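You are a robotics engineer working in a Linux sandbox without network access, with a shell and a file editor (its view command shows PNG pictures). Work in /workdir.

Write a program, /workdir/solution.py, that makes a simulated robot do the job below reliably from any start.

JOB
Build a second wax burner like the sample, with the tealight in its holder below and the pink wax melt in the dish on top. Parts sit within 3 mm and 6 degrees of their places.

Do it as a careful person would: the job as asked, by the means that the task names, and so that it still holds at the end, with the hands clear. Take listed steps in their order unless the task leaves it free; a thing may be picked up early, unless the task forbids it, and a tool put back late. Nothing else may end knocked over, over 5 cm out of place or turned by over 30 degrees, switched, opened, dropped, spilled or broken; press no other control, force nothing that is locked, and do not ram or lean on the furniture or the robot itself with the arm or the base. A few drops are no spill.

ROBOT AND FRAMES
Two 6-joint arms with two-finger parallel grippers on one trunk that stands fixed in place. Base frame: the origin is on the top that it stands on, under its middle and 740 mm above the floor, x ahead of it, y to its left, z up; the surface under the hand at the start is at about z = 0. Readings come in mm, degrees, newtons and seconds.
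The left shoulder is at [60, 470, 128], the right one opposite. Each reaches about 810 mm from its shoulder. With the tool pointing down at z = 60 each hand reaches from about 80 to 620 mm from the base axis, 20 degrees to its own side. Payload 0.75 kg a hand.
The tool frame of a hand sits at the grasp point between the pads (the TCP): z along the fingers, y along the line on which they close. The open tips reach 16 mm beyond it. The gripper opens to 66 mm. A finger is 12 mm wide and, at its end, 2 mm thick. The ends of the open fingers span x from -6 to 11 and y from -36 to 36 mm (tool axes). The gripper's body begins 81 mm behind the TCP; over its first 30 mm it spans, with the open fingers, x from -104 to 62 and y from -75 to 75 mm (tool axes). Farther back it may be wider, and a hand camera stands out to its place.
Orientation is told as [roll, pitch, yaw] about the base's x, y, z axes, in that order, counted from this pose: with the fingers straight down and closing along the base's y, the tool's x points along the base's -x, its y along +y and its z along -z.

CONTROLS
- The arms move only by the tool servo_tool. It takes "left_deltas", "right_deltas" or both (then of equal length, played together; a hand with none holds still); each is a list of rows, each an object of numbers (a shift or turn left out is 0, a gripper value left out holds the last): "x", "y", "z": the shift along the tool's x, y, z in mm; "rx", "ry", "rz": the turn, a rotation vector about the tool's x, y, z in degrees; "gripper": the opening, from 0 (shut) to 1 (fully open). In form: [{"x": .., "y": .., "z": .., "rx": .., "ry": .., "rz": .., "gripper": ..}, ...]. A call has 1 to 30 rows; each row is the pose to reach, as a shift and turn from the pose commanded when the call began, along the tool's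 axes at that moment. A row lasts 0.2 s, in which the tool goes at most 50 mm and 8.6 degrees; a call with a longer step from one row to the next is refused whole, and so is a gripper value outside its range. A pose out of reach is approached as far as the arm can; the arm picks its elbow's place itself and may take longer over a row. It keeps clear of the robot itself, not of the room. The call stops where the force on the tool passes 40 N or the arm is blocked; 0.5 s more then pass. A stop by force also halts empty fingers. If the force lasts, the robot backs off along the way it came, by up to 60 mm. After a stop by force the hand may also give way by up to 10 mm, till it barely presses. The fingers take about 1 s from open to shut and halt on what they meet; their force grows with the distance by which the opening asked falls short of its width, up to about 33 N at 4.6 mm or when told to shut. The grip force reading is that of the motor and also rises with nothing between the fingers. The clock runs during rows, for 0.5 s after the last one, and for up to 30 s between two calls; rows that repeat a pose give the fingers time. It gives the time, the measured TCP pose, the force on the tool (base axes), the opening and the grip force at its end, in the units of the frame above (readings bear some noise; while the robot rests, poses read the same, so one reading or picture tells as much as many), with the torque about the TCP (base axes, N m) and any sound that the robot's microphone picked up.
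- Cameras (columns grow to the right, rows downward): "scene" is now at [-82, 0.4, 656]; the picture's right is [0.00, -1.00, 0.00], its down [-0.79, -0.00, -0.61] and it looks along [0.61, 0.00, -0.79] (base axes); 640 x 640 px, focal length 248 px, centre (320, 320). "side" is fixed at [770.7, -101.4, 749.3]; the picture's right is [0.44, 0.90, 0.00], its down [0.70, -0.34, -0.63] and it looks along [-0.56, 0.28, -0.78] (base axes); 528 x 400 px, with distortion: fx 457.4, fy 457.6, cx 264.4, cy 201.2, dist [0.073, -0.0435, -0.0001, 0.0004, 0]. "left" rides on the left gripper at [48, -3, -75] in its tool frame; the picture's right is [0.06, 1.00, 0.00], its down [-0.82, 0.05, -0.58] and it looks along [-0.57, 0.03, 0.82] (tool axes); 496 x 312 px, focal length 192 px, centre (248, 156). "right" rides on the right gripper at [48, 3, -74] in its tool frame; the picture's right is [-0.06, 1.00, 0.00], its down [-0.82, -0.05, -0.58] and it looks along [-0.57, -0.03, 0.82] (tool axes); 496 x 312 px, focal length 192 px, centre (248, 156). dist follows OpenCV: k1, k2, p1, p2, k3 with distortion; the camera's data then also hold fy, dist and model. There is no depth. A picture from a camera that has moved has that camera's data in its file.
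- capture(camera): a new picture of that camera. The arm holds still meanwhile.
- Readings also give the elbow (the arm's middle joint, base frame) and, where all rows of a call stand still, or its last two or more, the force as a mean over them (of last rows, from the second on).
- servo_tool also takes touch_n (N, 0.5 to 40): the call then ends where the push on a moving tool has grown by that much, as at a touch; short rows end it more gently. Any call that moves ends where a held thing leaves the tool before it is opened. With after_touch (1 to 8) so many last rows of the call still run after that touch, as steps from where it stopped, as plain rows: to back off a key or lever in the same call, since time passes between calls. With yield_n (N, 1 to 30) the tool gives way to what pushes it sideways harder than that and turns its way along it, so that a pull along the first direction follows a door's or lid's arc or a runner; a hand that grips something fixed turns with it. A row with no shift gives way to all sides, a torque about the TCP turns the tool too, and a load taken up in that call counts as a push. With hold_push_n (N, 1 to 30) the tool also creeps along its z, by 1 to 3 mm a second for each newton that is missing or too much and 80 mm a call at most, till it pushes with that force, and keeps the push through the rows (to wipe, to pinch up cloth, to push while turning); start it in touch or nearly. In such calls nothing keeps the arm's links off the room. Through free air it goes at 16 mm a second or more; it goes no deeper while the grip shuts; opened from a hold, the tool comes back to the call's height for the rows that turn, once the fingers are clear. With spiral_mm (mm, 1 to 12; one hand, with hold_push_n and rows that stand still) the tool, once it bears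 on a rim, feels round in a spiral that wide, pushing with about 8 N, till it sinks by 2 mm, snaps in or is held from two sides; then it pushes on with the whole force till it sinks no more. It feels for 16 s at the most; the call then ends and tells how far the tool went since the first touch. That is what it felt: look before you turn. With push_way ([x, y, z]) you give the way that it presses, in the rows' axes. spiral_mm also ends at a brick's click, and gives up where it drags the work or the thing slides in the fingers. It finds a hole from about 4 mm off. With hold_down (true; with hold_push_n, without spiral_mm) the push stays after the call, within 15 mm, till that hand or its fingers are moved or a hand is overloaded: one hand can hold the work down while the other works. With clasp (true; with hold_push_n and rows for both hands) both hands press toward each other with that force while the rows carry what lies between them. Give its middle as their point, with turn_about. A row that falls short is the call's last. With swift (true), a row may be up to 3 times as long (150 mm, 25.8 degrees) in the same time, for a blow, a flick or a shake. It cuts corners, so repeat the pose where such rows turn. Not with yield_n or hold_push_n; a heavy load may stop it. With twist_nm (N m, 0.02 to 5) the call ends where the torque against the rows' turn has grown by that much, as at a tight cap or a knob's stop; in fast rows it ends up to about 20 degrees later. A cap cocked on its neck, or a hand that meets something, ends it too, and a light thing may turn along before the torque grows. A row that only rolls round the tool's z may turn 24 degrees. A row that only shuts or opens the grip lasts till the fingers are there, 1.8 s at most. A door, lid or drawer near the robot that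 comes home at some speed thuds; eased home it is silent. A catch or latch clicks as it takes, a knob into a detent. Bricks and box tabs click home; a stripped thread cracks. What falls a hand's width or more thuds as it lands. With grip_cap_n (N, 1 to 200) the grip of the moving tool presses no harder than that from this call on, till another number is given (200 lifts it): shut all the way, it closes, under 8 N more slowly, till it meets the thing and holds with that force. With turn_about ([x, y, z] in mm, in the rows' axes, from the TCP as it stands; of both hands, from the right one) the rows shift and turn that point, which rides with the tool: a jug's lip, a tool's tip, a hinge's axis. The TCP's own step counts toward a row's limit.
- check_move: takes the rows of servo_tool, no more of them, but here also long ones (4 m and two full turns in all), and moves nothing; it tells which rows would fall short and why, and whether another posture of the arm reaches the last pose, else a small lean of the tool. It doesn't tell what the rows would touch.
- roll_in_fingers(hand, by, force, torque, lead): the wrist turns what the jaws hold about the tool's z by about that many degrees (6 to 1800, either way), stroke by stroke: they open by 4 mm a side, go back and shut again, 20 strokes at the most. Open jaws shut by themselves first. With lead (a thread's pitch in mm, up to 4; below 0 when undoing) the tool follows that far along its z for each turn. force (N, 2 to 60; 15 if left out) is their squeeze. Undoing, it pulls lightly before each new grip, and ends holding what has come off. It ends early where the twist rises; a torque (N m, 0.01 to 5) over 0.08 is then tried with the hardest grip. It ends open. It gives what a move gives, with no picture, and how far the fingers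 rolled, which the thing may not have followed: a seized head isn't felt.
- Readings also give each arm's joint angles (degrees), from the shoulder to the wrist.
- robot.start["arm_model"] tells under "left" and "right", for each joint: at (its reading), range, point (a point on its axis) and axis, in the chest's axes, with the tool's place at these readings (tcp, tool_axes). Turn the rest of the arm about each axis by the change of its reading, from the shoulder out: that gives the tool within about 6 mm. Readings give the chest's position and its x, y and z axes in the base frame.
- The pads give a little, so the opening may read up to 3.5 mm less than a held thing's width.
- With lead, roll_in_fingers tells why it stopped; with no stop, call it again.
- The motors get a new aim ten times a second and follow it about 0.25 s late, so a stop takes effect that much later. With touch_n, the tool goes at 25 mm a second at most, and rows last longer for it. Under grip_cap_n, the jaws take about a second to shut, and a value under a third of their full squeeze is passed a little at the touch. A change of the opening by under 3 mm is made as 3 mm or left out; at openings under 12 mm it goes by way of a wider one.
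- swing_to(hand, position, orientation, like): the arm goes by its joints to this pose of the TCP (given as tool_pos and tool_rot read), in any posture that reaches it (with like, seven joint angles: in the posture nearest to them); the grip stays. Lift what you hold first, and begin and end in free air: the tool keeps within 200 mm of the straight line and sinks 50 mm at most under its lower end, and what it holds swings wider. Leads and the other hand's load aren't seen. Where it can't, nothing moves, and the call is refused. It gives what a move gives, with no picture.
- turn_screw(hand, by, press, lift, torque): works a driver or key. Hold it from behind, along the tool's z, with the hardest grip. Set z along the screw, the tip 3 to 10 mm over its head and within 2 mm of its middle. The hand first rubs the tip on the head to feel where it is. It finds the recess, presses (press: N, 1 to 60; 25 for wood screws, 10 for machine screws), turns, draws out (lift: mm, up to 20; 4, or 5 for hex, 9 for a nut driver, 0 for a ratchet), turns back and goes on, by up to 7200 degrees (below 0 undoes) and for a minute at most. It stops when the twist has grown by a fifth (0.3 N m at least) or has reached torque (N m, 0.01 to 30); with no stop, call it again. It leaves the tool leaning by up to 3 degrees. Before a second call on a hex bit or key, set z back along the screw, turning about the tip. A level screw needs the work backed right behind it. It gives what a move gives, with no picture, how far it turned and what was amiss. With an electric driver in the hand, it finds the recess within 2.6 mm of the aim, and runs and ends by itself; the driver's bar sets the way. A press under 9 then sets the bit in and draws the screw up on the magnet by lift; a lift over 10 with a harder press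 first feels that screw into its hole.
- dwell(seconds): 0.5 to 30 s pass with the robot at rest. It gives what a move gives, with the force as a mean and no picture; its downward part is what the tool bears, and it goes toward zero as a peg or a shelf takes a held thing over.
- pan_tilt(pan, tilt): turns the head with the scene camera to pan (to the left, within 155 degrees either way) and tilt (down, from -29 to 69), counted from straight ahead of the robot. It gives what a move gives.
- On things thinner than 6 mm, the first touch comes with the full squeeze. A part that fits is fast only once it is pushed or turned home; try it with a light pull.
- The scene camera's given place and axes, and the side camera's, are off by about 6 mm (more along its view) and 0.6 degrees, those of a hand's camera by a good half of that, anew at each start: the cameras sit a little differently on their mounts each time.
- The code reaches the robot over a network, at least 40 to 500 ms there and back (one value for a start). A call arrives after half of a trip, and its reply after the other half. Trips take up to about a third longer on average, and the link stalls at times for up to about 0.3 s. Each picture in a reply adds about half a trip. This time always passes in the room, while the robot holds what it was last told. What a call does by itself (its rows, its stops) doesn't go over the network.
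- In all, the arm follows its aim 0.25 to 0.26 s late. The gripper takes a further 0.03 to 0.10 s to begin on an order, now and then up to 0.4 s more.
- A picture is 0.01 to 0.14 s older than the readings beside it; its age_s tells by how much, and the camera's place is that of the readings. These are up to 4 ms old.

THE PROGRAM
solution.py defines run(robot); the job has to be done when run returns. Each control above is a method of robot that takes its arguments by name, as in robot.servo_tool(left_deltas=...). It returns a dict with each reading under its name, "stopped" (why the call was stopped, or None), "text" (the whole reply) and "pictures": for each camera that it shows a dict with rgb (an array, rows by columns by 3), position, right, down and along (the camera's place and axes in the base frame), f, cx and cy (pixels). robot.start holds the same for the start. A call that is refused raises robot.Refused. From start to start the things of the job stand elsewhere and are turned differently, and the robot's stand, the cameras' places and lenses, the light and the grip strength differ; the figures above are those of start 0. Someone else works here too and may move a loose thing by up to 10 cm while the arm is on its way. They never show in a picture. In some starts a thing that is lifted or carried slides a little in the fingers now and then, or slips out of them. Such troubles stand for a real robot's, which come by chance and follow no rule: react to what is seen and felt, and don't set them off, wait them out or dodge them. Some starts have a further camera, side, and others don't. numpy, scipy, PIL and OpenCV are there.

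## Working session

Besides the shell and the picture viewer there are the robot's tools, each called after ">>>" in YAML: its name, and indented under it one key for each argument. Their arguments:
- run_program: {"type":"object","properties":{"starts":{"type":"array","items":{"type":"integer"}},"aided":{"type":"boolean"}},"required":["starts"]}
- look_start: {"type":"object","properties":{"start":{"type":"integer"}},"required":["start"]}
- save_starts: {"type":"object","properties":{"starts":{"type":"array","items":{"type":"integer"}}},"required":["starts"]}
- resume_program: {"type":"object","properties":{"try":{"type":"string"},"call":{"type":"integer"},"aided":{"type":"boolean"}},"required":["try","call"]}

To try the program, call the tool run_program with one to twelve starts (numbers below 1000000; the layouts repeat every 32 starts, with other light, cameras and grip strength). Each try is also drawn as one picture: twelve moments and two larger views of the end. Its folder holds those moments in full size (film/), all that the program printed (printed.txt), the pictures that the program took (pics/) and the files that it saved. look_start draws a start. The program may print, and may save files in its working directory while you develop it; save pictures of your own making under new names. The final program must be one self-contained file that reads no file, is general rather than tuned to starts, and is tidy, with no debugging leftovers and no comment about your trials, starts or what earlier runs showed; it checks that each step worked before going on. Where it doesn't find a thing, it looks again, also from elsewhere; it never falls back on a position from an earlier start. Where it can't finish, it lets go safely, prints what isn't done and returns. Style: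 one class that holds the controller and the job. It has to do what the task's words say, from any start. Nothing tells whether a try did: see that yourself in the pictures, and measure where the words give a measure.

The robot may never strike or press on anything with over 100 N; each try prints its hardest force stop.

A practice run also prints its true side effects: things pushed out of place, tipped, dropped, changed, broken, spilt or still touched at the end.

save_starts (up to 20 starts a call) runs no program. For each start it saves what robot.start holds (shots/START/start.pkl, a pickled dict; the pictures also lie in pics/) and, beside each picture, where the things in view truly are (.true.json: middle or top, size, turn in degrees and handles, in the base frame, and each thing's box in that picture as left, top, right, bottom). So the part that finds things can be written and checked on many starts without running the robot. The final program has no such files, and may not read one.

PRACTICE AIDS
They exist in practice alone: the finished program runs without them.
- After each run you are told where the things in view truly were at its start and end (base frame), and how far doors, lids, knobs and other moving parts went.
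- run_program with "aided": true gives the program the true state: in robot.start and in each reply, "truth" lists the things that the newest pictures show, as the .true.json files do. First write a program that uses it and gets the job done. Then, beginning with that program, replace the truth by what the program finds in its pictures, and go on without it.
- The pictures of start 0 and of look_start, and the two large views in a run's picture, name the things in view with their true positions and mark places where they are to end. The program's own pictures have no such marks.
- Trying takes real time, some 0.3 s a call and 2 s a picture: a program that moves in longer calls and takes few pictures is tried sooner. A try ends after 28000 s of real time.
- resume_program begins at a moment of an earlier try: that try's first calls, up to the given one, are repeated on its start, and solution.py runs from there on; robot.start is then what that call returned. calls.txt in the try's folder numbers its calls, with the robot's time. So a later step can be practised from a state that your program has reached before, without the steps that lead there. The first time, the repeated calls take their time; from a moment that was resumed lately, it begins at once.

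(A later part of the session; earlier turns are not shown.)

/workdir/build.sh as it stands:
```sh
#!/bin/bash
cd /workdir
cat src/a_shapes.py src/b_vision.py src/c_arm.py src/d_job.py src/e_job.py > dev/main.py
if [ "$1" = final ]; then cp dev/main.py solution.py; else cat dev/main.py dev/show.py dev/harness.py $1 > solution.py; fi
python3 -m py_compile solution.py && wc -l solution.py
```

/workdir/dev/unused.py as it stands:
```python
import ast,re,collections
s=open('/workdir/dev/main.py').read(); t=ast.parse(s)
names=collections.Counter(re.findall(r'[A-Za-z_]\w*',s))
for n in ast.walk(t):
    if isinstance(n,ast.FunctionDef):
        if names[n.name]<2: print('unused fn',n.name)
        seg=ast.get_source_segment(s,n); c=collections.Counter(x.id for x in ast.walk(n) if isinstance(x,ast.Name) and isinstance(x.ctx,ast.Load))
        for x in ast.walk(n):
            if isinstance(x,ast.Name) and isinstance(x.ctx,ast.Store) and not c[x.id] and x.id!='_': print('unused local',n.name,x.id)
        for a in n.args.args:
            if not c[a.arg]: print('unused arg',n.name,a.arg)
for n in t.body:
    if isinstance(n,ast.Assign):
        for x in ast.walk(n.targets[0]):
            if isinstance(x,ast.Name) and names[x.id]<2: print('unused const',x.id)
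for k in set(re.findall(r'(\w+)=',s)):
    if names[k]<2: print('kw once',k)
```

```bash
cd /workdir && sed -n 236,465p src/e_job.py
```

```text
            self.classify(part)
        return best is not None

    @staticmethod
    def overlap(body, other):
        """Whether a body lies within the outline of another one that stands on the ground."""
        apart = length((body.pose - other.pose)[:2, 3])
        return other.shape.radius > 0 and apart < body.shape.radius + other.shape.radius - 8

    def seated(self, part):
        """Whether a part lies in its seat on a host that is built in."""
        if not part.host.built:
            return False
        miss = gap(self.snapped(part, part.pose, self.seat_of(part)), part.pose)
        return (length(miss[:2]) < (8 if part.shape is MELT else 2.5) and length(miss[3:]) < 5
                and abs(miss[2]) < max(2.5, 0.35 * part.depth))

    def classify(self, part):
        """Notes whether a part is in its seat, on the ground, or on something else."""
        form = part.shape
        if part is self.base:
            part.pose = rested(form, self.snapped(part, part.source, part.pose))
            for other in self.built():
                other.pose, other.sighted = self.seat_of(other), part.sighted
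            return
        if form is MELT:
            part.on_edge = part.host.built and tilt_of(part.pose) > 60 and part.pose[2, 3] > 90
            part.span = form.height if part.on_edge else round(2 * form.radius)
        part.built = self.seated(part)
        resting = rested(form, part.pose)
        level = tilt_of(resting) < 1 or abs(tilt_of(resting) - 90) < 1
        if part.built:
            part.pose = raised(aligned(part.pose, UP), (self.seat_of(part) - part.pose)[2, 3])
            part.spread = UPRIGHT if form is LEG else SEATED
        elif part.on_edge:
            rise = self.seat_of(part)[2, 3] + form.radius - 1 - middle_of(form, part.pose)[2]
            part.pose, part.spread = raised(part.pose, rise), LET_GO * [1, 1, 0, 1, 1, 1]
        elif abs((resting - part.pose)[2, 3]) < 3.5 and (level or misfit(form, resting) < 8):
            part.pose, part.spread = resting, AT_REST if level else LEANING
        else:
            part.spread = IN_SEAT if tilt_of(part.pose) < 1.5 else LET_GO

    def lose(self, part):
        part.source, part.pose, part.sighted = part.pose, None, False
        if part is self.base:
            for other in self.built():
                other.pose = None
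        else:
            part.built = False

    def refind(self, view, part):
        """Finds a part anew in a view that ought to show it, else counts it as lost."""
        if self.search(view, part):
            return
        if not part.sighted:
            part.not_at.append(middle_of(part.shape, part.pose))
        self.lose(part)
        raise RuntimeError(f'the {part.name} is not where it was')

    def audit(self, view):
        """Finds anew what was built in but does not show in its place, and takes note of what
        has settled into its seat."""
        if not self.base.sighted:
            return
        if self.base.seen > 60 and not self.shows([self.base, *self.built()], 0.4):
            self.lose(self.base)
            raise RuntimeError('the base is not where it was')
        for part in self.parts:
            if part.built:
                if part.seen > 60 and part.match < 0.35:
                    self.refind(view, part)
            elif part.sighted and not part.held and self.shows([part], 0.7) and self.seated(part):
                self.classify(part)

    def built(self):
        return [part for part in self.parts if part.built]

    def inspect(self, point, distance, slant=0):
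        """Points an empty hand at a place from some distance, leaning by about slant.
        Returns its view, or None."""
        cloud, best = self.obstacles(), (np.inf, None, None)
        for arm, lean in product(self.arms, (0, 15, 30, 45, 58)):
            hold = tipped(-lean, 0) @ DOWN @ frame((0, 0, -distance))
            cost, tool = self.best_turn(arm, frame(point), hold, 30, [OPEN], cloud, 0)
            cost += 0.5 * abs(lean - slant) + 15 * arm.parked
            if cost < best[0] and arm.load is None:
                best = cost, arm, tool
        _, arm, tool = best
        if arm is None:
            return None
        if not arm.calibrated:
            self.calibrate(arm)
        self.travel(arm, tool, OPEN)
        return self.look(arm)

    def sight(self, part):
        """Has a close look at a part that only the head has seen, and at its neighbours."""
        point = middle_of(part.shape, part.pose)
        close = 70 + 1.5 * max(part.shape.radius, 28)
        view = self.inspect(point, close) or self.inspect(point, 190)
        if view is None:
            part.not_at.append(point)
            self.lose(part)
            raise RuntimeError(f'no hand can look at the {part.name}')
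        for other in sorted(self.parts, key=lambda other: -other.shape.radius):
            if other is not part and other.pose is not None and not (other.sighted or other.built):
                if length(other.pose[:3, 3] - point) < 130:
                    self.search(view, other, thorough=False)
        self.refind(view, part)

    def find(self, part):
        """Looks for a missing part where it was last, with the head, then from many places.
        Where the base is missing, the whole board may have moved. What seems to have fallen
        into its seat gets a second look from aslant: from above, a wedged part looks seated
        and the holder's glaring floor looks like the tealight."""
        last = np.zeros(3) if part.source is None else part.source[:3, 3] * [1, 1, 0]
        if part.source is not None and part is not self.base:
            view = self.inspect(last, 200)
            if view is not None and self.search(view, part):
                if part.host.built and length((part.pose - self.seat_of(part))[:2, 3]) < 8:
                    view = self.inspect(middle_of(part.shape, part.pose), 90, 30) or view
                    self.search(view, part)
                return
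        self.clear_view()
        if part is self.base:
            self.find_board()
        for pan, tilt in ((0, 55), (35, 62), (-35, 62)):
            self.robot.pan_tilt(pan=pan, tilt=tilt)
            if self.search(self.head_view(self.picture('scene'), self.room), part):
                return
        places = ground_grid((-420, -130), (700, 400), 130.0, 0.0).reshape(-1, 3)
        for place in places[np.argsort(length(places - last))]:
            view = self.inspect(place, 200)
            if view is not None and self.search(view, part):
                return
        part.steps = MOST_STEPS
        raise RuntimeError(f'the {part.name} was not found')

    # ------------------------------------------------------------ planning

    @staticmethod
    def holds(part, toppled, spot):
        """Ways to hold a part: a cost, the hand's lean and the tool's pose in the part's frame.
        What has toppled is taken aslant, near the fingertips, so that it can be set upright.
        A leg that is only to be laid down elsewhere may be taken anywhere along its length.
        A melt on edge in the dish can only be taken by its faces, above the dish's rim."""
        if part.on_edge:
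            for side, back in product((90, -90), (23, 26) * (spot is not None)):
                across = frame(UP * part.span / 2, (side, 0, 0))
                yield 5 * (back - 23), side, across @ frame((-PAD[0], 0, -back))
            return
        leans = (42, 52, 62, -42, -52) if toppled else (0, 12, -12, 22, -22, 32, 42, 52)
        heights = part.tips
        if part.shape is LEG and spot is not None:
            leans, heights = (90, 70, 110, 55, 125), (46, 62, 30, 81, 13)
        for lean, (rank, tips) in product(leans, enumerate(heights)):
            tool = tipped(-lean, 0) @ DOWN @ frame(-PAD - 3 * toppled * UP)
            tool = raised(tool, tips - carry(tool, FINGER[:2])[:, 2].min())
            cost = 12 * rank + (0 if toppled else 0.6 * abs(lean) + max(lean - 32, 0))
            if part.shape is RING:
                wall = frame(turn=(0, 0, 30)) @ frame((RING.radius - part.span / 2, 0, 0))
                for side in (90, -90):
                    yield cost, lean, wall @ frame(turn=(0, 0, side)) @ tool
            else:
                yield cost, lean, tool

    @staticmethod
    def openings(part, pose):
        """The openings that the fingers pass as they take a part, the widest first.
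        A fallen leg may lie in a narrow gap."""
        spare = 8 if part.shape is LEG and tilt_of(pose) > 50 else 20
        return np.linspace(min(OPEN, part.span + spare), part.span, 3)

    @staticmethod
    def best_turn(arm, pose, hold, pitch, widths, cloud, rise, turning=0):
        """The cost and the tool's pose for a hold on something at pose, at the best of its turns.
        The hand must be able to come to it, to work its fingers there and to rise from it.
        Turning is the cost of any turn but the given one."""
        outward = unit((pose[:3, 3] - shoulder_of(arm)) * [1, 1, 0])
        tools = [pose @ frame(turn=(0, 0, turn)) @ hold for turn in range(0, 360, pitch or 15)]
        best = np.inf, None
        for tool in sorted(tools, key=lambda tool: tool[:3, 0] @ outward):
            if 0.07 * angle_between(-tool[:3, 0] * [1, 1, 0], outward) > best[0]:
                break
            corners = hand_corners(tool, widths[0])
            ground = height_over_ground(corners, 2)
            if ground < 1.2 or not within_reach(arm, tool):
                continue
            near = cloud[cloud[:, 2] > corners[:, 2].min() - 2]
            ways = [backed(tool, way) for way in (0, 20, 45, rise + 15)] + [raised(tool, rise)]
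            room = min(hand_clearance(way, widths[0], near) for way in ways)
            cost = 2.5 * max(14 - room, 0) + 6 * max(5 - ground, 0) + 60 * max(0.8 + tool[2, 2], 0)
            cost += turning * (tool is not tools[0])
            if (room > 0 and cost < best[0]
                    and all(hand_clearance(tool, width, near) > 0 for width in widths[1:])):
                joints = solve(arm, tool)
                if joints is not None:
                    cost += max(strain(arm, solve(arm, way, joints)) for way in (tool, *ways[2:]))
                    if cost < best[0]:
                        best = cost, tool
        return best

    def seat_of(self, part):
        """A part's place on its host. The melt has play there and goes toward the base's axis."""
        inward = (self.base.pose - part.host.pose)[:3, 3] * [1, 1, 0]
        return frame(0.6 * inward * (part.shape is MELT)) @ aligned(part.host.pose, UP) @ part.seat

    @staticmethod
    def entry(part, hold, spot):
        """How deep a held part has to go down, and how much of that it has to fall because
        the fingertips have no room."""
        if spot is not None:
            return part.depth if part.shape is LEG else 3, 0
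        tips = carry(hold, np.vstack([finger_outline(part.span, side)[:2] for side in (-1, 1)]))
        return part.depth, float(np.clip(part.depth - tips[:, 2].min() - part.dip, 0, part.depth))

    def delivery(self, arm, part, hold, spot, cloud):
        """The cost and the tool's pose for letting a part go in its seat, or at a spot."""
        depth, fall = self.entry(part, hold, spot)
        goal = raised(self.seat_of(part), fall) if spot is None else spot
        return self.best_turn(arm, goal, hold, part.shape.pitch, [part.span + 8], cloud,
                              depth - fall + self.leeway(part), turning=10 * (part.shape is RING))

    def plan(self, part, start, spot=None):
        """The cheapest way for one arm to take a part from start to its seat (or to spot)."""
        cloud, best = self.obstacles([part]), Record(cost=np.inf, spot=spot)
        beside = self.obstacles([part, part.host if spot is None else None])
        toppled = tilt_of(start) > 50
        starts = [start]
        if part.shape is LEG and toppled:
```

```bash
cd /workdir && cat src/a_shapes.py
```

```text
"""Builds a wax burner like the sample on the kit board.

The head camera finds the board and the loose parts. The hand cameras fit the edges of
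known shapes, which tells where the hand truly is, where each part lies and how it sits
in the fingers. Poses are 4 x 4 matrices in the board's frame (origin on the table under
its middle, x toward the sample, z up). Units are mm, degrees and newtons.
"""
from copy import copy
from itertools import chain as chained, product
from types import SimpleNamespace as Record

import cv2
import numpy as np
from scipy.spatial.transform import Rotation

UP = np.array([0.0, 0, 1])
DOWN = np.diag([-1.0, 1, -1, 1])


# ---------------------------------------------------------------- poses

def frame(shift=(0, 0, 0), turn=(0, 0, 0)):
    pose = np.eye(4)
    pose[:3, :3] = cv2.Rodrigues(np.radians(np.array(turn, float)))[0]
    pose[:3, 3] = shift
    return pose


def inverse(pose):
    return np.linalg.inv(pose)


def carry(pose, points):
    return np.asarray(points) @ pose[:3, :3].T + pose[:3, 3]


def nudge(pose, step):
    """The pose shifted by step[:3] and turned about its own origin by step[3:]."""
    moved = frame(turn=step[3:]) @ pose
    moved[:3, 3] = pose[:3, 3] + step[:3]
    return moved


def raised(pose, height):
    return frame(UP * height) @ pose


def gap(start, end):
    """The step that nudges start onto end."""
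    turn = Rotation.from_matrix(end[:3, :3] @ start[:3, :3].T).as_rotvec(degrees=True)
    return np.r_[end[:3, 3] - start[:3, 3], turn]


def length(vectors):
    return np.linalg.norm(vectors, axis=-1)


def unit(vectors):
    return vectors / np.maximum(length(vectors), 1e-9)[..., None]


def angle_between(a, b):
    return np.degrees(np.arccos(np.clip(unit(a) @ unit(b), -1, 1)))


def aligned(pose, axis):
    """The pose turned the shortest way so that its z lies along axis."""
    turn = unit(np.cross(pose[:3, 2], axis)) * angle_between(pose[:3, 2], axis)
    return nudge(pose, np.r_[0, 0, 0, turn])


def tipped(tilt, bearing):
    """A pose whose z is tilted toward a bearing while its y stays level."""
    return frame(turn=(0, 0, bearing)) @ frame(turn=(0, tilt, 0))


def tilt_of(pose):
    return angle_between(pose[:3, 2], UP)


def spokes(count):
    angles = (np.arange(count) + 0.5) * 2 * np.pi / count
    return np.c_[np.cos(angles), np.sin(angles), np.zeros(count)]


def ramp(value, zero, one):
    return np.clip((value - zero) / (one - zero), 0, 1)


# ---------------------------------------------------------------- shapes

# A cue is a mix of red, green and blue that is higher on a surface than beside it.
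# Any change of colour will do for a surface that mirrors.
MIRROR = (0, 0, 0)
TEAL, WOOD, GOLD = (-1, 0.5, 0.5), (1, -0.2, -0.2), (1, 0.7, -0.7)
WHITE, BRIGHT, DARK = (0.2, 0.5, 1), (1, 1, 1), (-1, -1, -1)


def edge_rows(points, along, outward, cue, facing=-1):
    """Edge samples: point, direction, way off the surface, cue, least turn to the eye."""
    rows = np.zeros((len(points), 13))
    rows[:, :3], rows[:, 3:6], rows[:, 6:9] = points, along, outward
    rows[:, 9:12], rows[:, 12] = unit(np.array(cue, float)), facing
    return rows


def hoop(radius, height, cue, count, outward=1, facing=-1, centre=(0, 0)):
    radial = spokes(count)
    points = radial * radius + [*centre, height]
    return edge_rows(points, np.cross(UP, radial), radial * outward, cue, facing)


def scallop(radius, height, facing=-1):
    """A rim with twelve lobes."""
    radial, phase = spokes(72), spokes(6)[np.arange(72) % 6]
    along = unit(np.cross(UP, radial) + 0.37 * phase[:, 1:2] * radial)
    points = radial * radius * (1 - 0.031 * phase[:, :1]) + UP * height
    return edge_rows(points, along, np.cross(along, UP), MIRROR, facing)


def stroke(start, end, outward, cue, count):
    start, end = np.array(start, float), np.array(end, float)
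    points = start + np.outer((np.arange(count) + 0.5) / count, end - start)
    return edge_rows(points, unit(end - start), outward, cue)


def rectangle(centre, half, cue, spacing):
    rows = []
    for side, (across, along) in product((-1, 1), (np.eye(3)[:2], np.eye(3)[1::-1])):
        middle, reach = centre + side * across * (across[:2] @ half), along * (along[:2] @ half)
        rows.append(stroke(middle - reach, middle + reach, side * across, cue,
                           int(2 * length(reach) / spacing)))
    return np.vstack(rows)


def shape(edges=(), tubes=(), flanks=(), swell=0.2, spin=0, tint=None, face=None, pitch=None):
    """Tubes (inner and outer radius, bottom, top) give the solid; flanks are cylinders
    (radius, bottom, top, cue) whose outline shows. Swell is by how much its edges may
    seem to lie outside or inside, spin by how much it may be turned otherwise than thought.
    Tint is its colour between the two radii of face. Pitch is the turn after which it looks
    the same again (None: any)."""
    return Record(edges=np.vstack([np.zeros((0, 13)), *edges]), tubes=tubes, flanks=flanks,
                  radius=max((tube[1] for tube in tubes), default=0),
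                  height=max((tube[3] for tube in tubes), default=0),
                  swell=swell, spin=spin, tint=tint, face=face, pitch=pitch)


def unlike_turns(form):
    """A few turns about its axis that cover all the ways in which a shape may look."""
    return [UP * form.pitch * step / 4 for step in range(4)] if form.pitch else [UP * 0]


def holes(radius, height):
    return [hoop(radius, height, BRIGHT, 14, -1, centre=hole) for hole in HOLES]


# The kit's design: the board, where it is laid out for each part, and the holes for the legs.
BOARD_HALF, BOARD_TOP = np.array([300.0, 105]), 9.0
BASE_AT, RING_AT, SAMPLE_AT = (0, 38, 9), (-142, 35, 18), (228, 40, 9)
LEGS_AT = [(112, y, 14) for y in (-35, 15, 65)]
HOLES = [(42 * np.cos(a), 42 * np.sin(a)) for a in np.radians([90, 210, 330])]
HOLE_FLOOR = 6

# What is fixed on the board, as middle of the top and half sizes: the rack, the ring's
# three rails and the label.
FITTINGS = [((112, 15, 26.2), (13, 68)), ((-178.5, 5, 18), (3, 23)), ((-105.5, 5, 18), (3, 23)),
            ((-142, 73.3, 18), (16, 3)), ((-233, -92, 9), (56, 8))]

RIM = rectangle(UP * BOARD_TOP, BOARD_HALF, TEAL, 5)
BOARD = shape([RIM, *(rectangle(*fitting, WOOD, 4) for fitting in FITTINGS)], swell=0)
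BASE = shape(
    [hoop(55.8, 18, WOOD, 100), hoop(25.7, 18, BRIGHT, 40, -1), *holes(4.85, 17.7)],
    [(0, 56, 0, 13), (24.6, 56, 13, 18)], swell=0.1, tint='wood', face=(8, 52), pitch=120)
RING = shape(
    [hoop(54.9, 9.6, MIRROR, 100), hoop(26.8, 8.7, MIRROR, 50, -1), *holes(5.7, 10)],
    [(26.3, 55, 0, 10)], tint='wood', face=(30, 52), pitch=120)
LEG = shape(
    [hoop(6.3, 12, MIRROR, 20, facing=0.1), hoop(6.5, 92, MIRROR, 20), hoop(3.1, 103, GOLD, 14)],
    [(0, 3.7, 0, 12), (0, 6.5, 12, 92), (0, 3.4, 92, 103)],
    [(6.3, 12, 92, MIRROR), (3.7, 93, 102, MIRROR)], tint='brass')
HOLDER = shape(
    [hoop(24, 16.9, MIRROR, 60), hoop(20.85, 17.7, MIRROR, 50, -1),
     hoop(24, 0.6, MIRROR, 60, facing=0.08)],
    [(0, 24, 0, 4), (20.3, 24, 4, 17.8)], tint='gold', face=(0, 23))
TEALIGHT = shape(
    [hoop(19.1, 15.9, WHITE, 60), hoop(19, 0, MIRROR, 40, facing=0.25)],
    [(0, 19, 0, 16)], [(19, 0, 16, MIRROR)], swell=0.35, tint='white', face=(0, 17))
DISH = shape(
    [hoop(28.9, 25.9, WHITE, 70), hoop(25.6, 25.9, WHITE, 50, -1)],
    [(0, 25.5, 0, 4), (22, 25.5, 4, 10), (25, 29, 10, 26)], tint='white', face=(0, 28))
MELT = shape(
    [scallop(19.25, 18), scallop(16.75, 0, 0.2)],
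    [(0, 16.6, 0, 12), (0, 19.2, 12, 18)], spin=9, tint='pink', face=(0, 17), pitch=30)

# One finger's outline in the tool frame, y counted outward from its pad: the far and
# near corners of the tip, two points up the outer side, and one up the inner side.
FINGER = np.array([(-1.1, 0, 16.1), (8.7, 0.36, 17), (14.7, 14.7, -14), (15.5, 24, -24),
                   (-32.6, 8.7, -70)])


def finger_outline(width, side):
    return (FINGER + [0, width / 2, 0]) * [1, side, 1]


def fingers(width):
    rows = []
    for side in (-1, 1):
        far, near, outer, _, inner = finger_outline(width, side)
        rows += [stroke(far, near, (0, -side, 1), DARK, 7)[1:-1],
                 stroke(near, outer, (1, 0, 1), DARK, 24)[2:],
                 stroke(far, inner, (0, -side, 0), DARK, 36)[2:25]]
    return shape(rows, swell=0)


def thing(name, form, pose, spread=None):
    """Something in the scene. Spread is the doubt about its pose (None: it is fixed).
    While it is held, its pose is counted from the tool. What is built in moves as one."""
    return Record(name=name, shape=form, pose=pose, spread=spread, held=False, built=False,
                  match=0.0, seen=0, swell=0.0)


def outline(form, eye):
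    """A shape's edge samples as seen from eye, which is given in the shape's own frame."""
    rows = [form.edges]
    distance = max(length(eye[:2]), 1e-6)
    bearing = np.arctan2(eye[1], eye[0])
    for (radius, bottom, top, cue), side in product(form.flanks, (-1, 1)):
        if distance > 2 * radius:
            angle = bearing + side * np.arccos(radius / distance)
            outward = np.array([np.cos(angle), np.sin(angle), 0])
            rows.append(stroke(outward * radius + UP * bottom, outward * radius + UP * top,
                               outward, cue, int((top - bottom) / 3)))
    return np.vstack(rows)


def hidden(form, pose, points, eye, margin):
    """Which of the points the shape, grown by margin, hides from eye."""
    start, eye = carry(inverse(pose), points), carry(inverse(pose), eye)
    way = unit(eye - start)
    far = length(eye - start)
    climb = np.where(np.abs(way[:, 2]) < 1e-6, 1e-6, way[:, 2])
    nearest = -(start[:, :2] * way[:, :2]).sum(1) / np.maximum((way[:, :2] ** 2).sum(1), 1e-9)
    covered = np.zeros(len(points), bool)
    for inner, outer, bottom, top in form.tubes:
        ends = np.sort((np.array([[bottom], [top]]) - start[:, 2]) / climb, 0)
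        enter, leave = np.maximum(ends[0], 3.0), np.minimum(ends[1], far)
        spots = np.stack([enter, leave, np.clip(nearest, enter, leave)])
        radii = length(start[:, :2] + spots[..., None] * way[:, :2])
        covered |= (enter < leave) & (radii[2] < outer + margin) & (radii.max(0) > inner - margin)
    return covered


def board_edge(point):
    """How far a point lies outside the board (below 0: inside), and the way outward."""
    beyond = np.abs(point[:2]) - BOARD_HALF
    way = np.maximum(beyond, 0) if beyond.max() > 0 else np.eye(2)[beyond.argmax()]
    return beyond @ unit(way), np.r_[unit(way) * np.sign(point[:2]), 0]


def middle_of(form, pose):
    return carry(pose, UP * form.height / 2)


def rested(form, pose):
    """The pose of a loose part that stands flat, lies on its side, or leans from the board
    down to the table."""
    tilt, ground = tilt_of(pose), ground_under(middle_of(form, pose))
    if tilt < 7:
        return raised(aligned(pose, UP), ground - pose[2, 3])
    if abs(tilt - 90) < 3:
        return raised(aligned(pose, pose[:3, 2] * [1, 1, 0]), ground + form.radius - pose[2, 3])
    return raised(pose, form.tubes[0][1] * np.sin(np.radians(tilt)) - pose[2, 3])


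def misfit(form, pose):
    """By how much a part at rest in this pose would miss the board's edge or cut into it."""
    beyond, foot = board_edge(pose[:3, 3])[0], form.tubes[0][1]
    if tilt_of(pose) > 7:
        return abs(pose[2, 3] + beyond * np.tan(np.radians(tilt_of(pose))) - BOARD_TOP)
    return max(beyond if pose[2, 3] > BOARD_TOP / 2 else foot - beyond, 0)


def clearance(form, pose, cloud):
    """Least distance from a shape to a cloud of points and to the ground."""
    points = carry(inverse(pose), cloud)
    radial, height, least = length(points[:, :2]), points[:, 2], 99
    for inner, outer, bottom, top in form.tubes:
        sides = [radial - outer, (inner or -99) - radial, bottom - height, height - top]
        rims = carry(pose, np.vstack([spokes(18) * outer + UP * end for end in (bottom, top)]))
        least = min(least, np.max(sides, 0).min(initial=99), height_over_ground(rims))
    return least


def unrest(form, pose, cloud):
    """By how much a part in this pose cuts into things, hovers, or is free to topple."""
    middle, hinge = frame(middle_of(form, pose)), unit(np.cross(UP, pose[:3, 2]))
    rocked = [middle @ frame(turn=hinge * side) @ inverse(middle) @ pose for side in (-6, 6)]
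    return (max(-clearance(form, pose, cloud) - 2, 0)
            + max(*(clearance(form, pose, cloud) - 1 for pose in rocked), 0))


def come_to_rest(form, turn, eye, point, cloud):
    """The pose, turned so, with its middle as far along the ray through point as it can be
    while it sinks from above without cutting into anything."""
    way = (point - eye) / (eye[2] - point[2])
    cloud = cloud[length(np.cross(cloud - eye, unit(way))) < form.radius + form.height / 2 + 10]
    sunk = max(eye[2] - 190, 45)
    while True:
        pose = frame(eye + way * sunk) @ turn @ frame(-UP * form.height / 2)
        room = clearance(form, pose, cloud)
        if room < 0.4:
            return pose
        sunk += room / length(way)


def ground_under(points, margin=0):
    return BOARD_TOP * (np.abs(points[..., :2]) < BOARD_HALF + margin).all(-1)


def height_over_ground(points, margin=0):
    return (points[:, 2] - ground_under(points, margin)).min()
```

```bash
cd /workdir && ./build.sh final && awk 'length>100' solution.py; python dev/unused.py; grep -n "open(\|pickle\|truth" solution.py; md5sum solution.py
```

```text
1850 solution.py
unused fn __init__
kw once touch_n
kw once indexing
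kw once rcond
kw once borderValue
kw once grip_cap_n
a4ec443c9735431f419fa9029d9f623e  solution.py
```

>>> run_program:
  starts: [224,225,226,227,228,229,230,231,232,233,234,235]

```text
start 224: the program ran to its end; ended at 496 s after 241 calls; force stops 0; side effects: none; picture: runs/049_start224/film.png
truly, at the start (base frame, mm): burner base middle [368.0, 184.0, 18.0], turned 86.0 degrees; brass leg middle [448.0, 291.0, 65.0], turned 86.0 degrees; brass leg middle [398.0, 294.0, 65.0], turned 86.0 degrees; brass leg middle [348.0, 297.0, 65.0], turned 86.0 degrees; tealight holder middle [465.0, 120.0, 18.0], turned 86.0 degrees; white tealight middle [377.0, -91.0, 21.0], turned 53.0 degrees; burner ring middle [363.0, 42.0, 23.0], turned 86.0 degrees; melt dish middle [251.0, -108.0, 13.0], turned -75.0 degrees; pink wax melt middle [452.0, -67.0, 18.0], turned -41.0 degrees; sample burner middle [380.0, 412.0, 70.0], turned 86.0 degrees; teal kit board middle [406.0, 182.0, 15.0], turned 86.0 degrees
truly, at the end (base frame, mm): burner base middle [369.0, 184.0, 18.0], turned 86.0 degrees; brass leg middle [392.0, 219.0, 67.0], turned 71.0 degrees; brass leg middle [388.0, 146.0, 67.0], turned 65.0 degrees; brass leg middle [327.0, 186.0, 67.0], turned 71.0 degrees; tealight holder middle [369.0, 183.0, 31.0], turned 87.0 degrees; white tealight middle [369.0, 184.0, 38.0], turned 68.0 degrees; burner ring middle [369.0, 184.0, 112.0], turned 87.0 degrees; melt dish middle [369.0, 184.0, 118.0], turned -49.0 degrees; pink wax melt middle [368.0, 185.0, 118.0], turned 52.0 degrees; sample burner middle [380.0, 412.0, 70.0], turned 86.0 degrees; purple t-shirt middle [334.0, -502.0, 33.0], its own corners (two of the hem, then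 the upper outer ends) [[361.0, -458.0, 35.0], [370.0, -481.0, 1.0], [328.0, -542.0, 1.0], [310.0, -385.0, 11.0]], the middle of its top edge [272.0, -495.0, 2.0], 18% lying open; teal kit board middle [406.0, 182.0, 15.0], turned 86.0 degrees; red tape gun middle [196.0, 729.0, 29.0], turned 100.0 degrees
The burner is built.

start 225: the program ran to its end; ended at 508 s after 291 calls; force stops 0; side effects: none; picture: runs/049_start225/film.png
truly, at the start (base frame, mm): burner base middle [365.0, 172.0, 18.0], turned 81.0 degrees; brass leg middle [455.0, 271.0, 65.0], turned 81.0 degrees; brass leg middle [405.0, 279.0, 65.0], turned 81.0 degrees; brass leg middle [356.0, 287.0, 65.0], turned 81.0 degrees; tealight holder middle [454.0, 98.0, 18.0], turned 81.0 degrees; white tealight middle [451.0, -109.0, 21.0], turned -117.0 degrees; burner ring middle [345.0, 31.0, 23.0], turned 81.0 degrees; melt dish middle [270.0, -105.0, 22.0], turned -86.0 degrees; pink wax melt middle [388.0, -103.0, 18.0], turned -123.0 degrees; sample burner middle [399.0, 397.0, 70.0], turned 81.0 degrees; teal kit board middle [402.0, 166.0, 15.0], turned 81.0 degrees
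truly, at the end (base frame, mm): burner base middle [365.0, 172.0, 18.0], turned 81.0 degrees; brass leg middle [392.0, 204.0, 67.0], turned 96.0 degrees; brass leg middle [380.0, 132.0, 67.0], turned 66.0 degrees; brass leg middle [324.0, 178.0, 67.0], turned 66.0 degrees; tealight holder middle [364.0, 172.0, 31.0], turned 82.0 degrees; white tealight middle [364.0, 172.0, 38.0], turned -105.0 degrees; burner ring middle [365.0, 172.0, 112.0], turned 81.0 degrees; melt dish middle [366.0, 172.0, 118.0], turned -56.0 degrees; pink wax melt middle [365.0, 172.0, 118.0], turned -70.0 degrees; sample burner middle [399.0, 397.0, 70.0], turned 81.0 degrees; purple t-shirt middle [335.0, -502.0, 33.0], its own corners (two of the hem, then the upper outer ends) [[361.0, -458.0, 35.0], [370.0, -481.0, 1.0], [328.0, -542.0, 1.0], [310.0, -385.0, 11.0]], the middle of its top edge [272.0, -495.0, 2.0], 18% lying open; red tape gun middle [196.0, 729.0, 29.0], turned 100.0 degrees; teal kit board middle [402.0, 166.0, 15.0], turned 81.0 degrees
Trouble: the holder slipped out of the fingers
Trouble: the tealight lies otherwise than was thought
The burner is built.

start 226: the program ran to its end; ended at 511 s after 283 calls; force stops 0; side effects: none; picture: runs/049_start226/film.png
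truly, at the start (base frame, mm): burner base middle [347.0, 170.0, 18.0], turned 90.0 degrees; brass leg middle [420.0, 282.0, 65.0], turned 90.0 degrees; brass leg middle [370.0, 282.0, 65.0], turned 90.0 degrees; brass leg middle [320.0, 282.0, 65.0], turned 90.0 degrees; tealight holder middle [447.0, 112.0, 18.0], turned 90.0 degrees; white tealight middle [509.0, -67.0, 16.0], turned 90.0 degrees; burner ring middle [350.0, 28.0, 23.0], turned 90.0 degrees; melt dish middle [312.0, -139.0, 20.0], turned -135.0 degrees; pink wax melt middle [427.0, -139.0, 15.0], turned -87.0 degrees; sample burner middle [345.0, 398.0, 70.0], turned 90.0 degrees; teal kit board middle [385.0, 170.0, 15.0], turned 90.0 degrees
truly, at the end (base frame, mm): burner base middle [347.0, 170.0, 18.0], turned 90.0 degrees; brass leg middle [368.0, 206.0, 67.0], turned 50.0 degrees; brass leg middle [368.0, 133.0, 67.0], turned 75.0 degrees; brass leg middle [305.0, 170.0, 67.0], turned 75.0 degrees; tealight holder middle [347.0, 171.0, 31.0], turned 90.0 degrees; white tealight middle [348.0, 171.0, 38.0], turned 152.0 degrees; burner ring middle [348.0, 169.0, 112.0], turned 90.0 degrees; melt dish middle [348.0, 170.0, 118.0], turned -27.0 degrees; pink wax melt middle [348.0, 169.0, 118.0], turned 0.0 degrees; sample burner middle [345.0, 398.0, 70.0], turned 90.0 degrees; purple t-shirt middle [334.0, -502.0, 33.0], its own corners (two of the hem, then the upper outer ends) [[361.0, -458.0, 35.0], [370.0, -481.0, 1.0], [328.0, -542.0, 1.0], [310.0, -385.0, 11.0]], the middle of its top edge [272.0, -495.0, 2.0], 18% lying open; teal kit board middle [385.0, 170.0, 15.0], turned 90.0 degrees; red tape gun middle [196.0, 729.0, 29.0], turned 100.0 degrees
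Trouble: the melt is not where it was
The burner is built.

start 227: the program ran to its end; ended at 371 s after 248 calls; force stops 0; side effects: none; picture: runs/049_start227/film.png
truly, at the start (base frame, mm): burner base middle [348.0, 211.0, 18.0], turned 85.0 degrees; brass leg middle [432.0, 316.0, 65.0], turned 85.0 degrees; brass leg middle [382.0, 321.0, 65.0], turned 85.0 degrees; brass leg middle [332.0, 325.0, 65.0], turned 85.0 degrees; tealight holder middle [443.0, 144.0, 18.0], turned 85.0 degrees; white tealight middle [448.0, -94.0, 21.0], turned 57.0 degrees; burner ring middle [338.0, 70.0, 23.0], turned 85.0 degrees; melt dish middle [286.0, -65.0, 22.0], turned 119.0 degrees; pink wax melt middle [481.0, 34.0, 16.0], turned -135.0 degrees; sample burner middle [368.0, 439.0, 70.0], turned 85.0 degrees; teal kit board middle [386.0, 208.0, 15.0], turned 85.0 degrees
truly, at the end (base frame, mm): burner base middle [349.0, 211.0, 18.0], turned 85.0 degrees; brass leg middle [373.0, 245.0, 67.0], turned 99.0 degrees; brass leg middle [366.0, 173.0, 67.0], turned 69.0 degrees; brass leg middle [307.0, 215.0, 67.0], turned 55.0 degrees; tealight holder middle [349.0, 211.0, 31.0], turned 84.0 degrees; white tealight middle [349.0, 212.0, 38.0], turned 85.0 degrees; burner ring middle [349.0, 211.0, 112.0], turned 85.0 degrees; melt dish middle [349.0, 212.0, 118.0], turned 123.0 degrees; pink wax melt middle [348.0, 211.0, 118.0], turned -66.0 degrees; sample burner middle [368.0, 439.0, 70.0], turned 85.0 degrees; purple t-shirt middle [334.0, -502.0, 33.0], its own corners (two of the hem, then the upper outer ends) [[361.0, -458.0, 35.0], [370.0, -481.0, 1.0], [328.0, -542.0, 1.0], [310.0, -385.0, 11.0]], the middle of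 its top edge [272.0, -495.0, 2.0], 18% lying open; teal kit board middle [386.0, 208.0, 15.0], turned 85.0 degrees; red tape gun middle [196.0, 729.0, 29.0], turned 100.0 degrees
Trouble: the melt lies otherwise than was thought
The burner is built.

start 228: the program ran to its end; ended at 395 s after 240 calls; force stops 0; side effects: none; picture: runs/049_start228/film.png
truly, at the start (base frame, mm): burner base middle [369.0, 185.0, 18.0], turned 87.0 degrees; brass leg middle [448.0, 293.0, 65.0], turned 87.0 degrees; brass leg middle [398.0, 295.0, 65.0], turned 87.0 degrees; brass leg middle [348.0, 298.0, 65.0], turned 87.0 degrees; tealight holder middle [466.0, 121.0, 18.0], turned 87.0 degrees; white tealight middle [518.0, 27.0, 17.0], turned 77.0 degrees; burner ring middle [365.0, 43.0, 23.0], turned 87.0 degrees; melt dish middle [300.0, -134.0, 18.0], turned 76.0 degrees; pink wax melt middle [245.0, 23.0, 9.0], turned -97.0 degrees; sample burner middle [379.0, 412.0, 70.0], turned 87.0 degrees; teal kit board middle [407.0, 183.0, 15.0], turned 87.0 degrees
truly, at the end (base frame, mm): burner base middle [370.0, 184.0, 18.0], turned 87.0 degrees; brass leg middle [393.0, 219.0, 67.0], turned 56.0 degrees; brass leg middle [389.0, 147.0, 67.0], turned 71.0 degrees; brass leg middle [328.0, 186.0, 67.0], turned 71.0 degrees; tealight holder middle [371.0, 184.0, 31.0], turned 87.0 degrees; white tealight middle [371.0, 184.0, 38.0], turned 102.0 degrees; burner ring middle [370.0, 184.0, 112.0], turned 87.0 degrees; melt dish middle [369.0, 184.0, 118.0], turned 136.0 degrees; pink wax melt middle [370.0, 184.0, 118.0], turned -63.0 degrees; sample burner middle [379.0, 412.0, 70.0], turned 87.0 degrees; purple t-shirt middle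 [334.0, -502.0, 33.0], its own corners (two of the hem, then the upper outer ends) [[361.0, -458.0, 35.0], [370.0, -481.0, 1.0], [328.0, -542.0, 1.0], [310.0, -385.0, 11.0]], the middle of its top edge [272.0, -495.0, 2.0], 18% lying open; teal kit board middle [407.0, 182.0, 15.0], turned 87.0 degrees; red tape gun middle [196.0, 729.0, 29.0], turned 100.0 degrees
The burner is built.

start 229: the program ran to its end; ended at 483 s after 255 calls; force stops 0; side effects: none; picture: runs/049_start229/film.png
truly, at the start (base frame, mm): burner base middle [359.0, 241.0, 18.0], turned 84.0 degrees; brass leg middle [444.0, 344.0, 65.0], turned 84.0 degrees; brass leg middle [394.0, 350.0, 65.0], turned 84.0 degrees; brass leg middle [345.0, 355.0, 65.0], turned 84.0 degrees; tealight holder middle [453.0, 173.0, 18.0], turned 84.0 degrees; white tealight middle [420.0, -84.0, 16.0], turned -126.0 degrees; burner ring middle [347.0, 100.0, 23.0], turned 84.0 degrees; melt dish middle [256.0, 4.0, 20.0], turned 78.0 degrees; pink wax melt middle [492.0, 44.0, 15.0], turned -177.0 degrees; purple t-shirt middle [335.0, -502.0, 33.0], its own corners (two of the hem, then the upper outer ends) [[361.0, -458.0, 35.0], [370.0, -481.0, 1.0], [328.0, -542.0, 1.0], [310.0, -385.0, 11.0]], the middle of its top edge [272.0, -495.0, 2.0], 18% lying open; sample burner middle [382.0, 468.0, 70.0], turned 84.0 degrees; teal kit board middle [397.0, 237.0, 15.0], turned 84.0 degrees
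truly, at the end (base frame, mm): burner base middle [360.0, 241.0, 18.0], turned 84.0 degrees; brass leg middle [384.0, 275.0, 67.0], turned 98.0 degrees; brass leg middle [377.0, 202.0, 67.0], turned 69.0 degrees; brass leg middle [318.0, 245.0, 67.0], turned 69.0 degrees; tealight holder middle [360.0, 240.0, 31.0], turned 84.0 degrees; white tealight middle [359.0, 240.0, 38.0], turned -127.0 degrees; burner ring middle [360.0, 241.0, 112.0], turned 84.0 degrees; melt dish middle [360.0, 240.0, 118.0], turned 126.0 degrees; pink wax melt middle [359.0, 241.0, 118.0], turned -66.0 degrees; sample burner middle [382.0, 468.0, 70.0], turned 84.0 degrees; purple t-shirt middle [335.0, -502.0, 33.0], its own corners (two of the hem, then the upper outer ends) [[361.0, -458.0, 35.0], [370.0, -481.0, 1.0], [328.0, -542.0, 1.0], [310.0, -385.0, 11.0]], the middle of its top edge [272.0, -495.0, 2.0], 18% lying open; teal kit board middle [397.0, 237.0, 15.0], turned 84.0 degrees; red tape gun middle [196.0, 729.0, 29.0], turned 100.0 degrees
The burner is built.

start 230: the program ran to its end; ended at 426 s after 264 calls; force stops 0; side effects: none; picture: runs/049_start230/film.png
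truly, at the start (base frame, mm): burner base middle [357.0, 162.0, 18.0], turned 89.0 degrees; brass leg middle [432.0, 273.0, 65.0], turned 89.0 degrees; brass leg middle [382.0, 274.0, 65.0], turned 89.0 degrees; brass leg middle [332.0, 274.0, 65.0], turned 89.0 degrees; tealight holder middle [485.0, 3.0, 18.0], turned 89.0 degrees; white tealight middle [246.0, -85.0, 12.0], turned -40.0 degrees; burner ring middle [358.0, 20.0, 23.0], turned 89.0 degrees; melt dish middle [492.0, -70.0, 22.0], turned 84.0 degrees; pink wax melt middle [407.0, -120.0, 18.0], turned 28.0 degrees; teal kit board middle [395.0, 161.0, 15.0], turned 89.0 degrees; sample burner middle [358.0, 390.0, 70.0], turned 89.0 degrees
truly, at the end (base frame, mm): burner base middle [357.0, 162.0, 18.0], turned 89.0 degrees; brass leg middle [378.0, 198.0, 67.0], turned 59.0 degrees; brass leg middle [378.0, 125.0, 67.0], turned 74.0 degrees; brass leg middle [315.0, 163.0, 67.0], turned 75.0 degrees; tealight holder middle [357.0, 162.0, 31.0], turned 89.0 degrees; white tealight middle [357.0, 162.0, 38.0], turned -56.0 degrees; burner ring middle [357.0, 162.0, 112.0], turned 89.0 degrees; melt dish middle [357.0, 162.0, 118.0], turned 83.0 degrees; pink wax melt middle [357.0, 162.0, 118.0], turned 85.0 degrees; sample burner middle [358.0, 390.0, 70.0], turned 89.0 degrees; purple t-shirt middle [334.0, -502.0, 33.0], its own corners (two of the hem, then the upper outer ends) [[361.0, -458.0, 35.0], [370.0, -481.0, 1.0], [328.0, -542.0, 1.0], [310.0, -385.0, 11.0]], the middle of its top edge [272.0, -495.0, 2.0], 18% lying open; red tape gun middle [196.0, 729.0, 29.0], turned 100.0 degrees; teal kit board middle [395.0, 161.0, 15.0], turned 89.0 degrees
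Trouble: the melt lies otherwise than was thought
The burner is built.

start 231: the program ran to its end; ended at 428 s after 227 calls; force stops 0; side effects: none; picture: runs/049_start231/film.png
truly, at the start (base frame, mm): burner base middle [206.0, 50.0, 18.0], turned -90.0 degrees; brass leg middle [133.0, -62.0, 65.0], turned -90.0 degrees; brass leg middle [183.0, -62.0, 65.0], turned -90.0 degrees; brass leg middle [233.0, -62.0, 65.0], turned -90.0 degrees; tealight holder middle [106.0, 108.0, 18.0], turned -90.0 degrees; white tealight middle [102.0, 190.0, 21.0], turned -90.0 degrees; burner ring middle [203.0, 192.0, 23.0], turned -90.0 degrees; melt dish middle [256.0, 347.0, 22.0], turned -16.0 degrees; pink wax melt middle [35.0, 204.0, 9.0], turned 159.0 degrees; red tape gun middle [354.0, -529.0, 29.0], turned -80.0 degrees; brown shipping carton left top flap middle [220.0, -660.0, 9.0], turned to 0.0 degrees (shut 90.0, open 0.0); brown shipping carton front top flap middle [224.0, -695.0, 2.0], turned to 0.0 degrees (shut 90.0, open 0.0); sample burner middle [208.0, -178.0, 70.0], turned -90.0 degrees; purple t-shirt middle [215.0, 702.0, 33.0], its own corners (two of the hem, then the upper outer ends) [[189.0, 658.0, 35.0], [180.0, 681.0, 1.0], [222.0, 742.0, 1.0], [240.0, 585.0, 11.0]], the middle of its top edge [278.0, 695.0, 2.0], 18% lying open; brown shipping carton left wall middle [130.0, -660.0, 9.0], turned to 2.0 degrees (shut 90.0, open 0.0); carton leaflet middle [619.0, -780.0, 133.0], turned -90.0 degrees
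truly, at the end (base frame, mm): burner base middle [206.0, 50.0, 18.0], turned -90.0 degrees; brass leg middle [185.0, 14.0, 67.0], turned -105.0 degrees; brass leg middle [186.0, 87.0, 67.0], turned -75.0 degrees; brass leg middle [248.0, 50.0, 67.0], turned 165.0 degrees; tealight holder middle [206.0, 51.0, 31.0], turned -60.0 degrees; white tealight middle [206.0, 50.0, 38.0], turned -134.0 degrees; burner ring middle [206.0, 51.0, 112.0], turned -90.0 degrees; melt dish middle [206.0, 51.0, 118.0], turned -61.0 degrees; pink wax melt middle [206.0, 51.0, 118.0], turned -123.0 degrees; red tape gun middle [354.0, -529.0, 29.0], turned -80.0 degrees; brown shipping carton left top flap middle [220.0, -660.0, 9.0], turned to 0.0 degrees (shut 90.0, open 0.0); purple t-shirt middle [215.0, 702.0, 33.0], its own corners (two of the hem, then the upper outer ends) [[189.0, 658.0, 35.0], [180.0, 681.0, 1.0], [222.0, 742.0, 1.0], [240.0, 585.0, 11.0]], the middle of its top edge [278.0, 695.0, 2.0], 18% lying open; brown shipping carton front top flap middle [224.0, -695.0, 2.0], turned to 0.0 degrees (shut 90.0, open 0.0); sample burner middle [208.0, -178.0, 70.0], turned -90.0 degrees; brown shipping carton left wall middle [130.0, -660.0, 9.0], turned to 2.0 degrees (shut 90.0, open 0.0); brown shipping carton left bottom flap middle [40.0, -660.0, 9.0], turned to 0.0 degrees (shut 90.0, open 0.0)
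truly, parts that move: brown shipping carton left top flap turns from 90 (shut) to 0 (open) degrees: 0 at the start, 0 to 0 on the way, 0 at the end; brown shipping carton front top flap turns from 90 (shut) to 0 (open) degrees: 0 at the start, 0 to 0 on the way, 0 at the end; brown shipping carton left wall turns from 90 (shut) to 0 (open) degrees: 2 at the start, 2 to 2 on the way, 2 at the end; brown shipping carton left bottom flap turns from 90 (shut) to 0 (open) degrees: 0 at the start, 0 to 0 on the way, 0 at the end
The burner is built.

start 232: the program ran to its end; ended at 417 s after 258 calls; force stops 0; side effects: none; picture: runs/049_start232/film.png
truly, at the start (base frame, mm): burner base middle [387.0, 193.0, 18.0], turned 84.0 degrees; brass leg middle [470.0, 297.0, 65.0], turned 84.0 degrees; brass leg middle [421.0, 302.0, 65.0], turned 84.0 degrees; brass leg middle [371.0, 307.0, 65.0], turned 84.0 degrees; tealight holder middle [480.0, 125.0, 18.0], turned 84.0 degrees; white tealight middle [279.0, -39.0, 16.0], turned -24.0 degrees; burner ring middle [376.0, 51.0, 23.0], turned 84.0 degrees; melt dish middle [521.0, -62.0, 18.0], turned 80.0 degrees; pink wax melt middle [347.0, -101.0, 18.0], turned -172.0 degrees; sample burner middle [407.0, 420.0, 70.0], turned 84.0 degrees; teal kit board middle [425.0, 189.0, 15.0], turned 84.0 degrees
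truly, at the end (base frame, mm): burner base middle [387.0, 193.0, 18.0], turned 84.0 degrees; brass leg middle [412.0, 226.0, 67.0], turned 98.0 degrees; brass leg middle [404.0, 154.0, 67.0], turned 69.0 degrees; brass leg middle [345.0, 197.0, 67.0], turned 70.0 degrees; tealight holder middle [387.0, 193.0, 31.0], turned 89.0 degrees; white tealight middle [387.0, 193.0, 38.0], turned -55.0 degrees; burner ring middle [387.0, 192.0, 112.0], turned 84.0 degrees; melt dish middle [388.0, 192.0, 118.0], turned -146.0 degrees; pink wax melt middle [386.0, 193.0, 118.0], turned -96.0 degrees; sample burner middle [407.0, 420.0, 70.0], turned 84.0 degrees; purple t-shirt middle [334.0, -502.0, 33.0], its own corners (two of the hem, then the upper outer ends) [[361.0, -458.0, 35.0], [370.0, -481.0, 1.0], [328.0, -542.0, 1.0], [310.0, -385.0, 11.0]], the middle of its top edge [272.0, -495.0, 2.0], 18% lying open; teal kit board middle [425.0, 189.0, 15.0], turned 84.0 degrees; red tape gun middle [196.0, 729.0, 29.0], turned 100.0 degrees
Trouble: the holder slipped out of the fingers
The burner is built.

start 233: the program ran to its end; ended at 494 s after 248 calls; force stops 0; side effects: none; picture: runs/049_start233/film.png
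truly, at the start (base frame, mm): burner base middle [343.0, 235.0, 18.0], turned 92.0 degrees; brass leg middle [412.0, 350.0, 65.0], turned 92.0 degrees; brass leg middle [362.0, 348.0, 65.0], turned 92.0 degrees; brass leg middle [312.0, 346.0, 65.0], turned 92.0 degrees; tealight holder middle [507.0, 31.0, 14.0], turned -115.0 degrees; white tealight middle [452.0, 99.0, 21.0], turned 92.0 degrees; burner ring middle [351.0, 93.0, 23.0], turned 92.0 degrees; melt dish middle [301.0, -26.0, 22.0], turned 156.0 degrees; pink wax melt middle [450.0, -70.0, 15.0], turned -167.0 degrees; teal kit board middle [381.0, 236.0, 15.0], turned 92.0 degrees; sample burner middle [334.0, 463.0, 70.0], turned 92.0 degrees
truly, at the end (base frame, mm): burner base middle [345.0, 234.0, 18.0], turned 92.0 degrees; brass leg middle [364.0, 271.0, 67.0], turned 47.0 degrees; brass leg middle [367.0, 198.0, 67.0], turned 77.0 degrees; brass leg middle [303.0, 233.0, 67.0], turned 77.0 degrees; tealight holder middle [345.0, 234.0, 31.0], turned -55.0 degrees; white tealight middle [344.0, 235.0, 43.0], turned 81.0 degrees; burner ring middle [345.0, 234.0, 112.0], turned 92.0 degrees; melt dish middle [345.0, 235.0, 118.0], turned 170.0 degrees; pink wax melt middle [344.0, 235.0, 118.0], turned 1.0 degrees; sample burner middle [334.0, 463.0, 70.0], turned 92.0 degrees; purple t-shirt middle [334.0, -502.0, 33.0], its own corners (two of the hem, then the upper outer ends) [[361.0, -458.0, 35.0], [370.0, -481.0, 1.0], [328.0, -542.0, 1.0], [310.0, -385.0, 11.0]], the middle of its top edge [272.0, -495.0, 2.0], 18% lying open; teal kit board middle [381.0, 236.0, 15.0], turned 92.0 degrees; red tape gun middle [196.0, 729.0, 29.0], turned 100.0 degrees
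The burner is built.

start 234: the program ran to its end; ended at 417 s after 261 calls; force stops 0; side effects: none; picture: runs/049_start234/film.png
truly, at the start (base frame, mm): burner base middle [395.0, 196.0, 18.0], turned 87.0 degrees; brass leg middle [473.0, 304.0, 65.0], turned 87.0 degrees; brass leg middle [423.0, 307.0, 65.0], turned 87.0 degrees; brass leg middle [373.0, 309.0, 65.0], turned 87.0 degrees; tealight holder middle [492.0, 133.0, 18.0], turned 87.0 degrees; white tealight middle [519.0, -10.0, 21.0], turned -162.0 degrees; burner ring middle [391.0, 54.0, 23.0], turned 87.0 degrees; melt dish middle [430.0, -82.0, 22.0], turned -71.0 degrees; pink wax melt middle [520.0, -80.0, 18.0], turned 18.0 degrees; sample burner middle [404.0, 424.0, 70.0], turned 87.0 degrees; teal kit board middle [433.0, 194.0, 15.0], turned 87.0 degrees
truly, at the end (base frame, mm): burner base middle [395.0, 196.0, 18.0], turned 87.0 degrees; brass leg middle [418.0, 231.0, 67.0], turned 102.0 degrees; brass leg middle [414.0, 158.0, 67.0], turned 72.0 degrees; brass leg middle [353.0, 198.0, 67.0], turned 72.0 degrees; tealight holder middle [395.0, 195.0, 31.0], turned 87.0 degrees; white tealight middle [396.0, 195.0, 38.0], turned -137.0 degrees; burner ring middle [395.0, 196.0, 112.0], turned 87.0 degrees; melt dish middle [394.0, 196.0, 118.0], turned -27.0 degrees; pink wax melt middle [395.0, 196.0, 118.0], turned 87.0 degrees; sample burner middle [404.0, 424.0, 70.0], turned 87.0 degrees; purple t-shirt middle [334.0, -502.0, 33.0], its own corners (two of the hem, then the upper outer ends) [[361.0, -458.0, 35.0], [370.0, -481.0, 1.0], [328.0, -542.0, 1.0], [310.0, -385.0, 11.0]], the middle of its top edge [272.0, -495.0, 2.0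], 18% lying open; teal kit board middle [433.0, 194.0, 15.0], turned 87.0 degrees; red tape gun middle [196.0, 729.0, 29.0], turned 100.0 degrees
Trouble: the holder lies otherwise than was thought
The burner is built.

start 235: the program ran to its end; ended at 453 s after 249 calls; force stops 0; side effects: none; picture: runs/049_start235/film.png
truly, at the start (base frame, mm): burner base middle [391.0, 237.0, 18.0], turned 89.0 degrees; brass leg middle [467.0, 347.0, 65.0], turned 89.0 degrees; brass leg middle [417.0, 349.0, 65.0], turned 89.0 degrees; brass leg middle [367.0, 350.0, 65.0], turned 89.0 degrees; tealight holder middle [517.0, 386.0, 18.0], turned -20.0 degrees; white tealight middle [502.0, -116.0, 12.0], turned 57.0 degrees; burner ring middle [391.0, 95.0, 23.0], turned 89.0 degrees; melt dish middle [420.0, -61.0, 22.0], turned 29.0 degrees; pink wax melt middle [253.0, -101.0, 9.0], turned 79.0 degrees; purple t-shirt middle [335.0, -502.0, 33.0], its own corners (two of the hem, then the upper outer ends) [[361.0, -458.0, 35.0], [370.0, -481.0, 1.0], [328.0, -542.0, 1.0], [310.0, -385.0, 11.0]], the middle of its top edge [272.0, -495.0, 2.0], 18% lying open; sample burner middle [394.0, 465.0, 70.0], turned 89.0 degrees; teal kit board middle [429.0, 236.0, 15.0], turned 89.0 degrees
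truly, at the end (base frame, mm): burner base middle [391.0, 238.0, 18.0], turned 89.0 degrees; brass leg middle [412.0, 274.0, 67.0], turned 102.0 degrees; brass leg middle [411.0, 201.0, 67.0], turned 73.0 degrees; brass leg middle [349.0, 239.0, 67.0], turned 59.0 degrees; tealight holder middle [390.0, 238.0, 31.0], turned -50.0 degrees; white tealight middle [389.0, 238.0, 38.0], turned 120.0 degrees; burner ring middle [390.0, 238.0, 112.0], turned 89.0 degrees; melt dish middle [390.0, 238.0, 118.0], turned 60.0 degrees; pink wax melt middle [389.0, 238.0, 118.0], turned 119.0 degrees; sample burner middle [394.0, 465.0, 70.0], turned 89.0 degrees; purple t-shirt middle [335.0, -502.0, 33.0], its own corners (two of the hem, then the upper outer ends) [[361.0, -458.0, 35.0], [370.0, -481.0, 1.0], [328.0, -542.0, 1.0], [310.0, -385.0, 11.0]], the middle of its top edge [272.0, -495.0, 2.0], 18% lying open; teal kit board middle [429.0, 236.0, 15.0], turned 89.0 degrees; red tape gun middle [196.0, 729.0, 29.0], turned 100.0 degrees
Trouble: the tealight lies otherwise than was thought
The burner is built.
```

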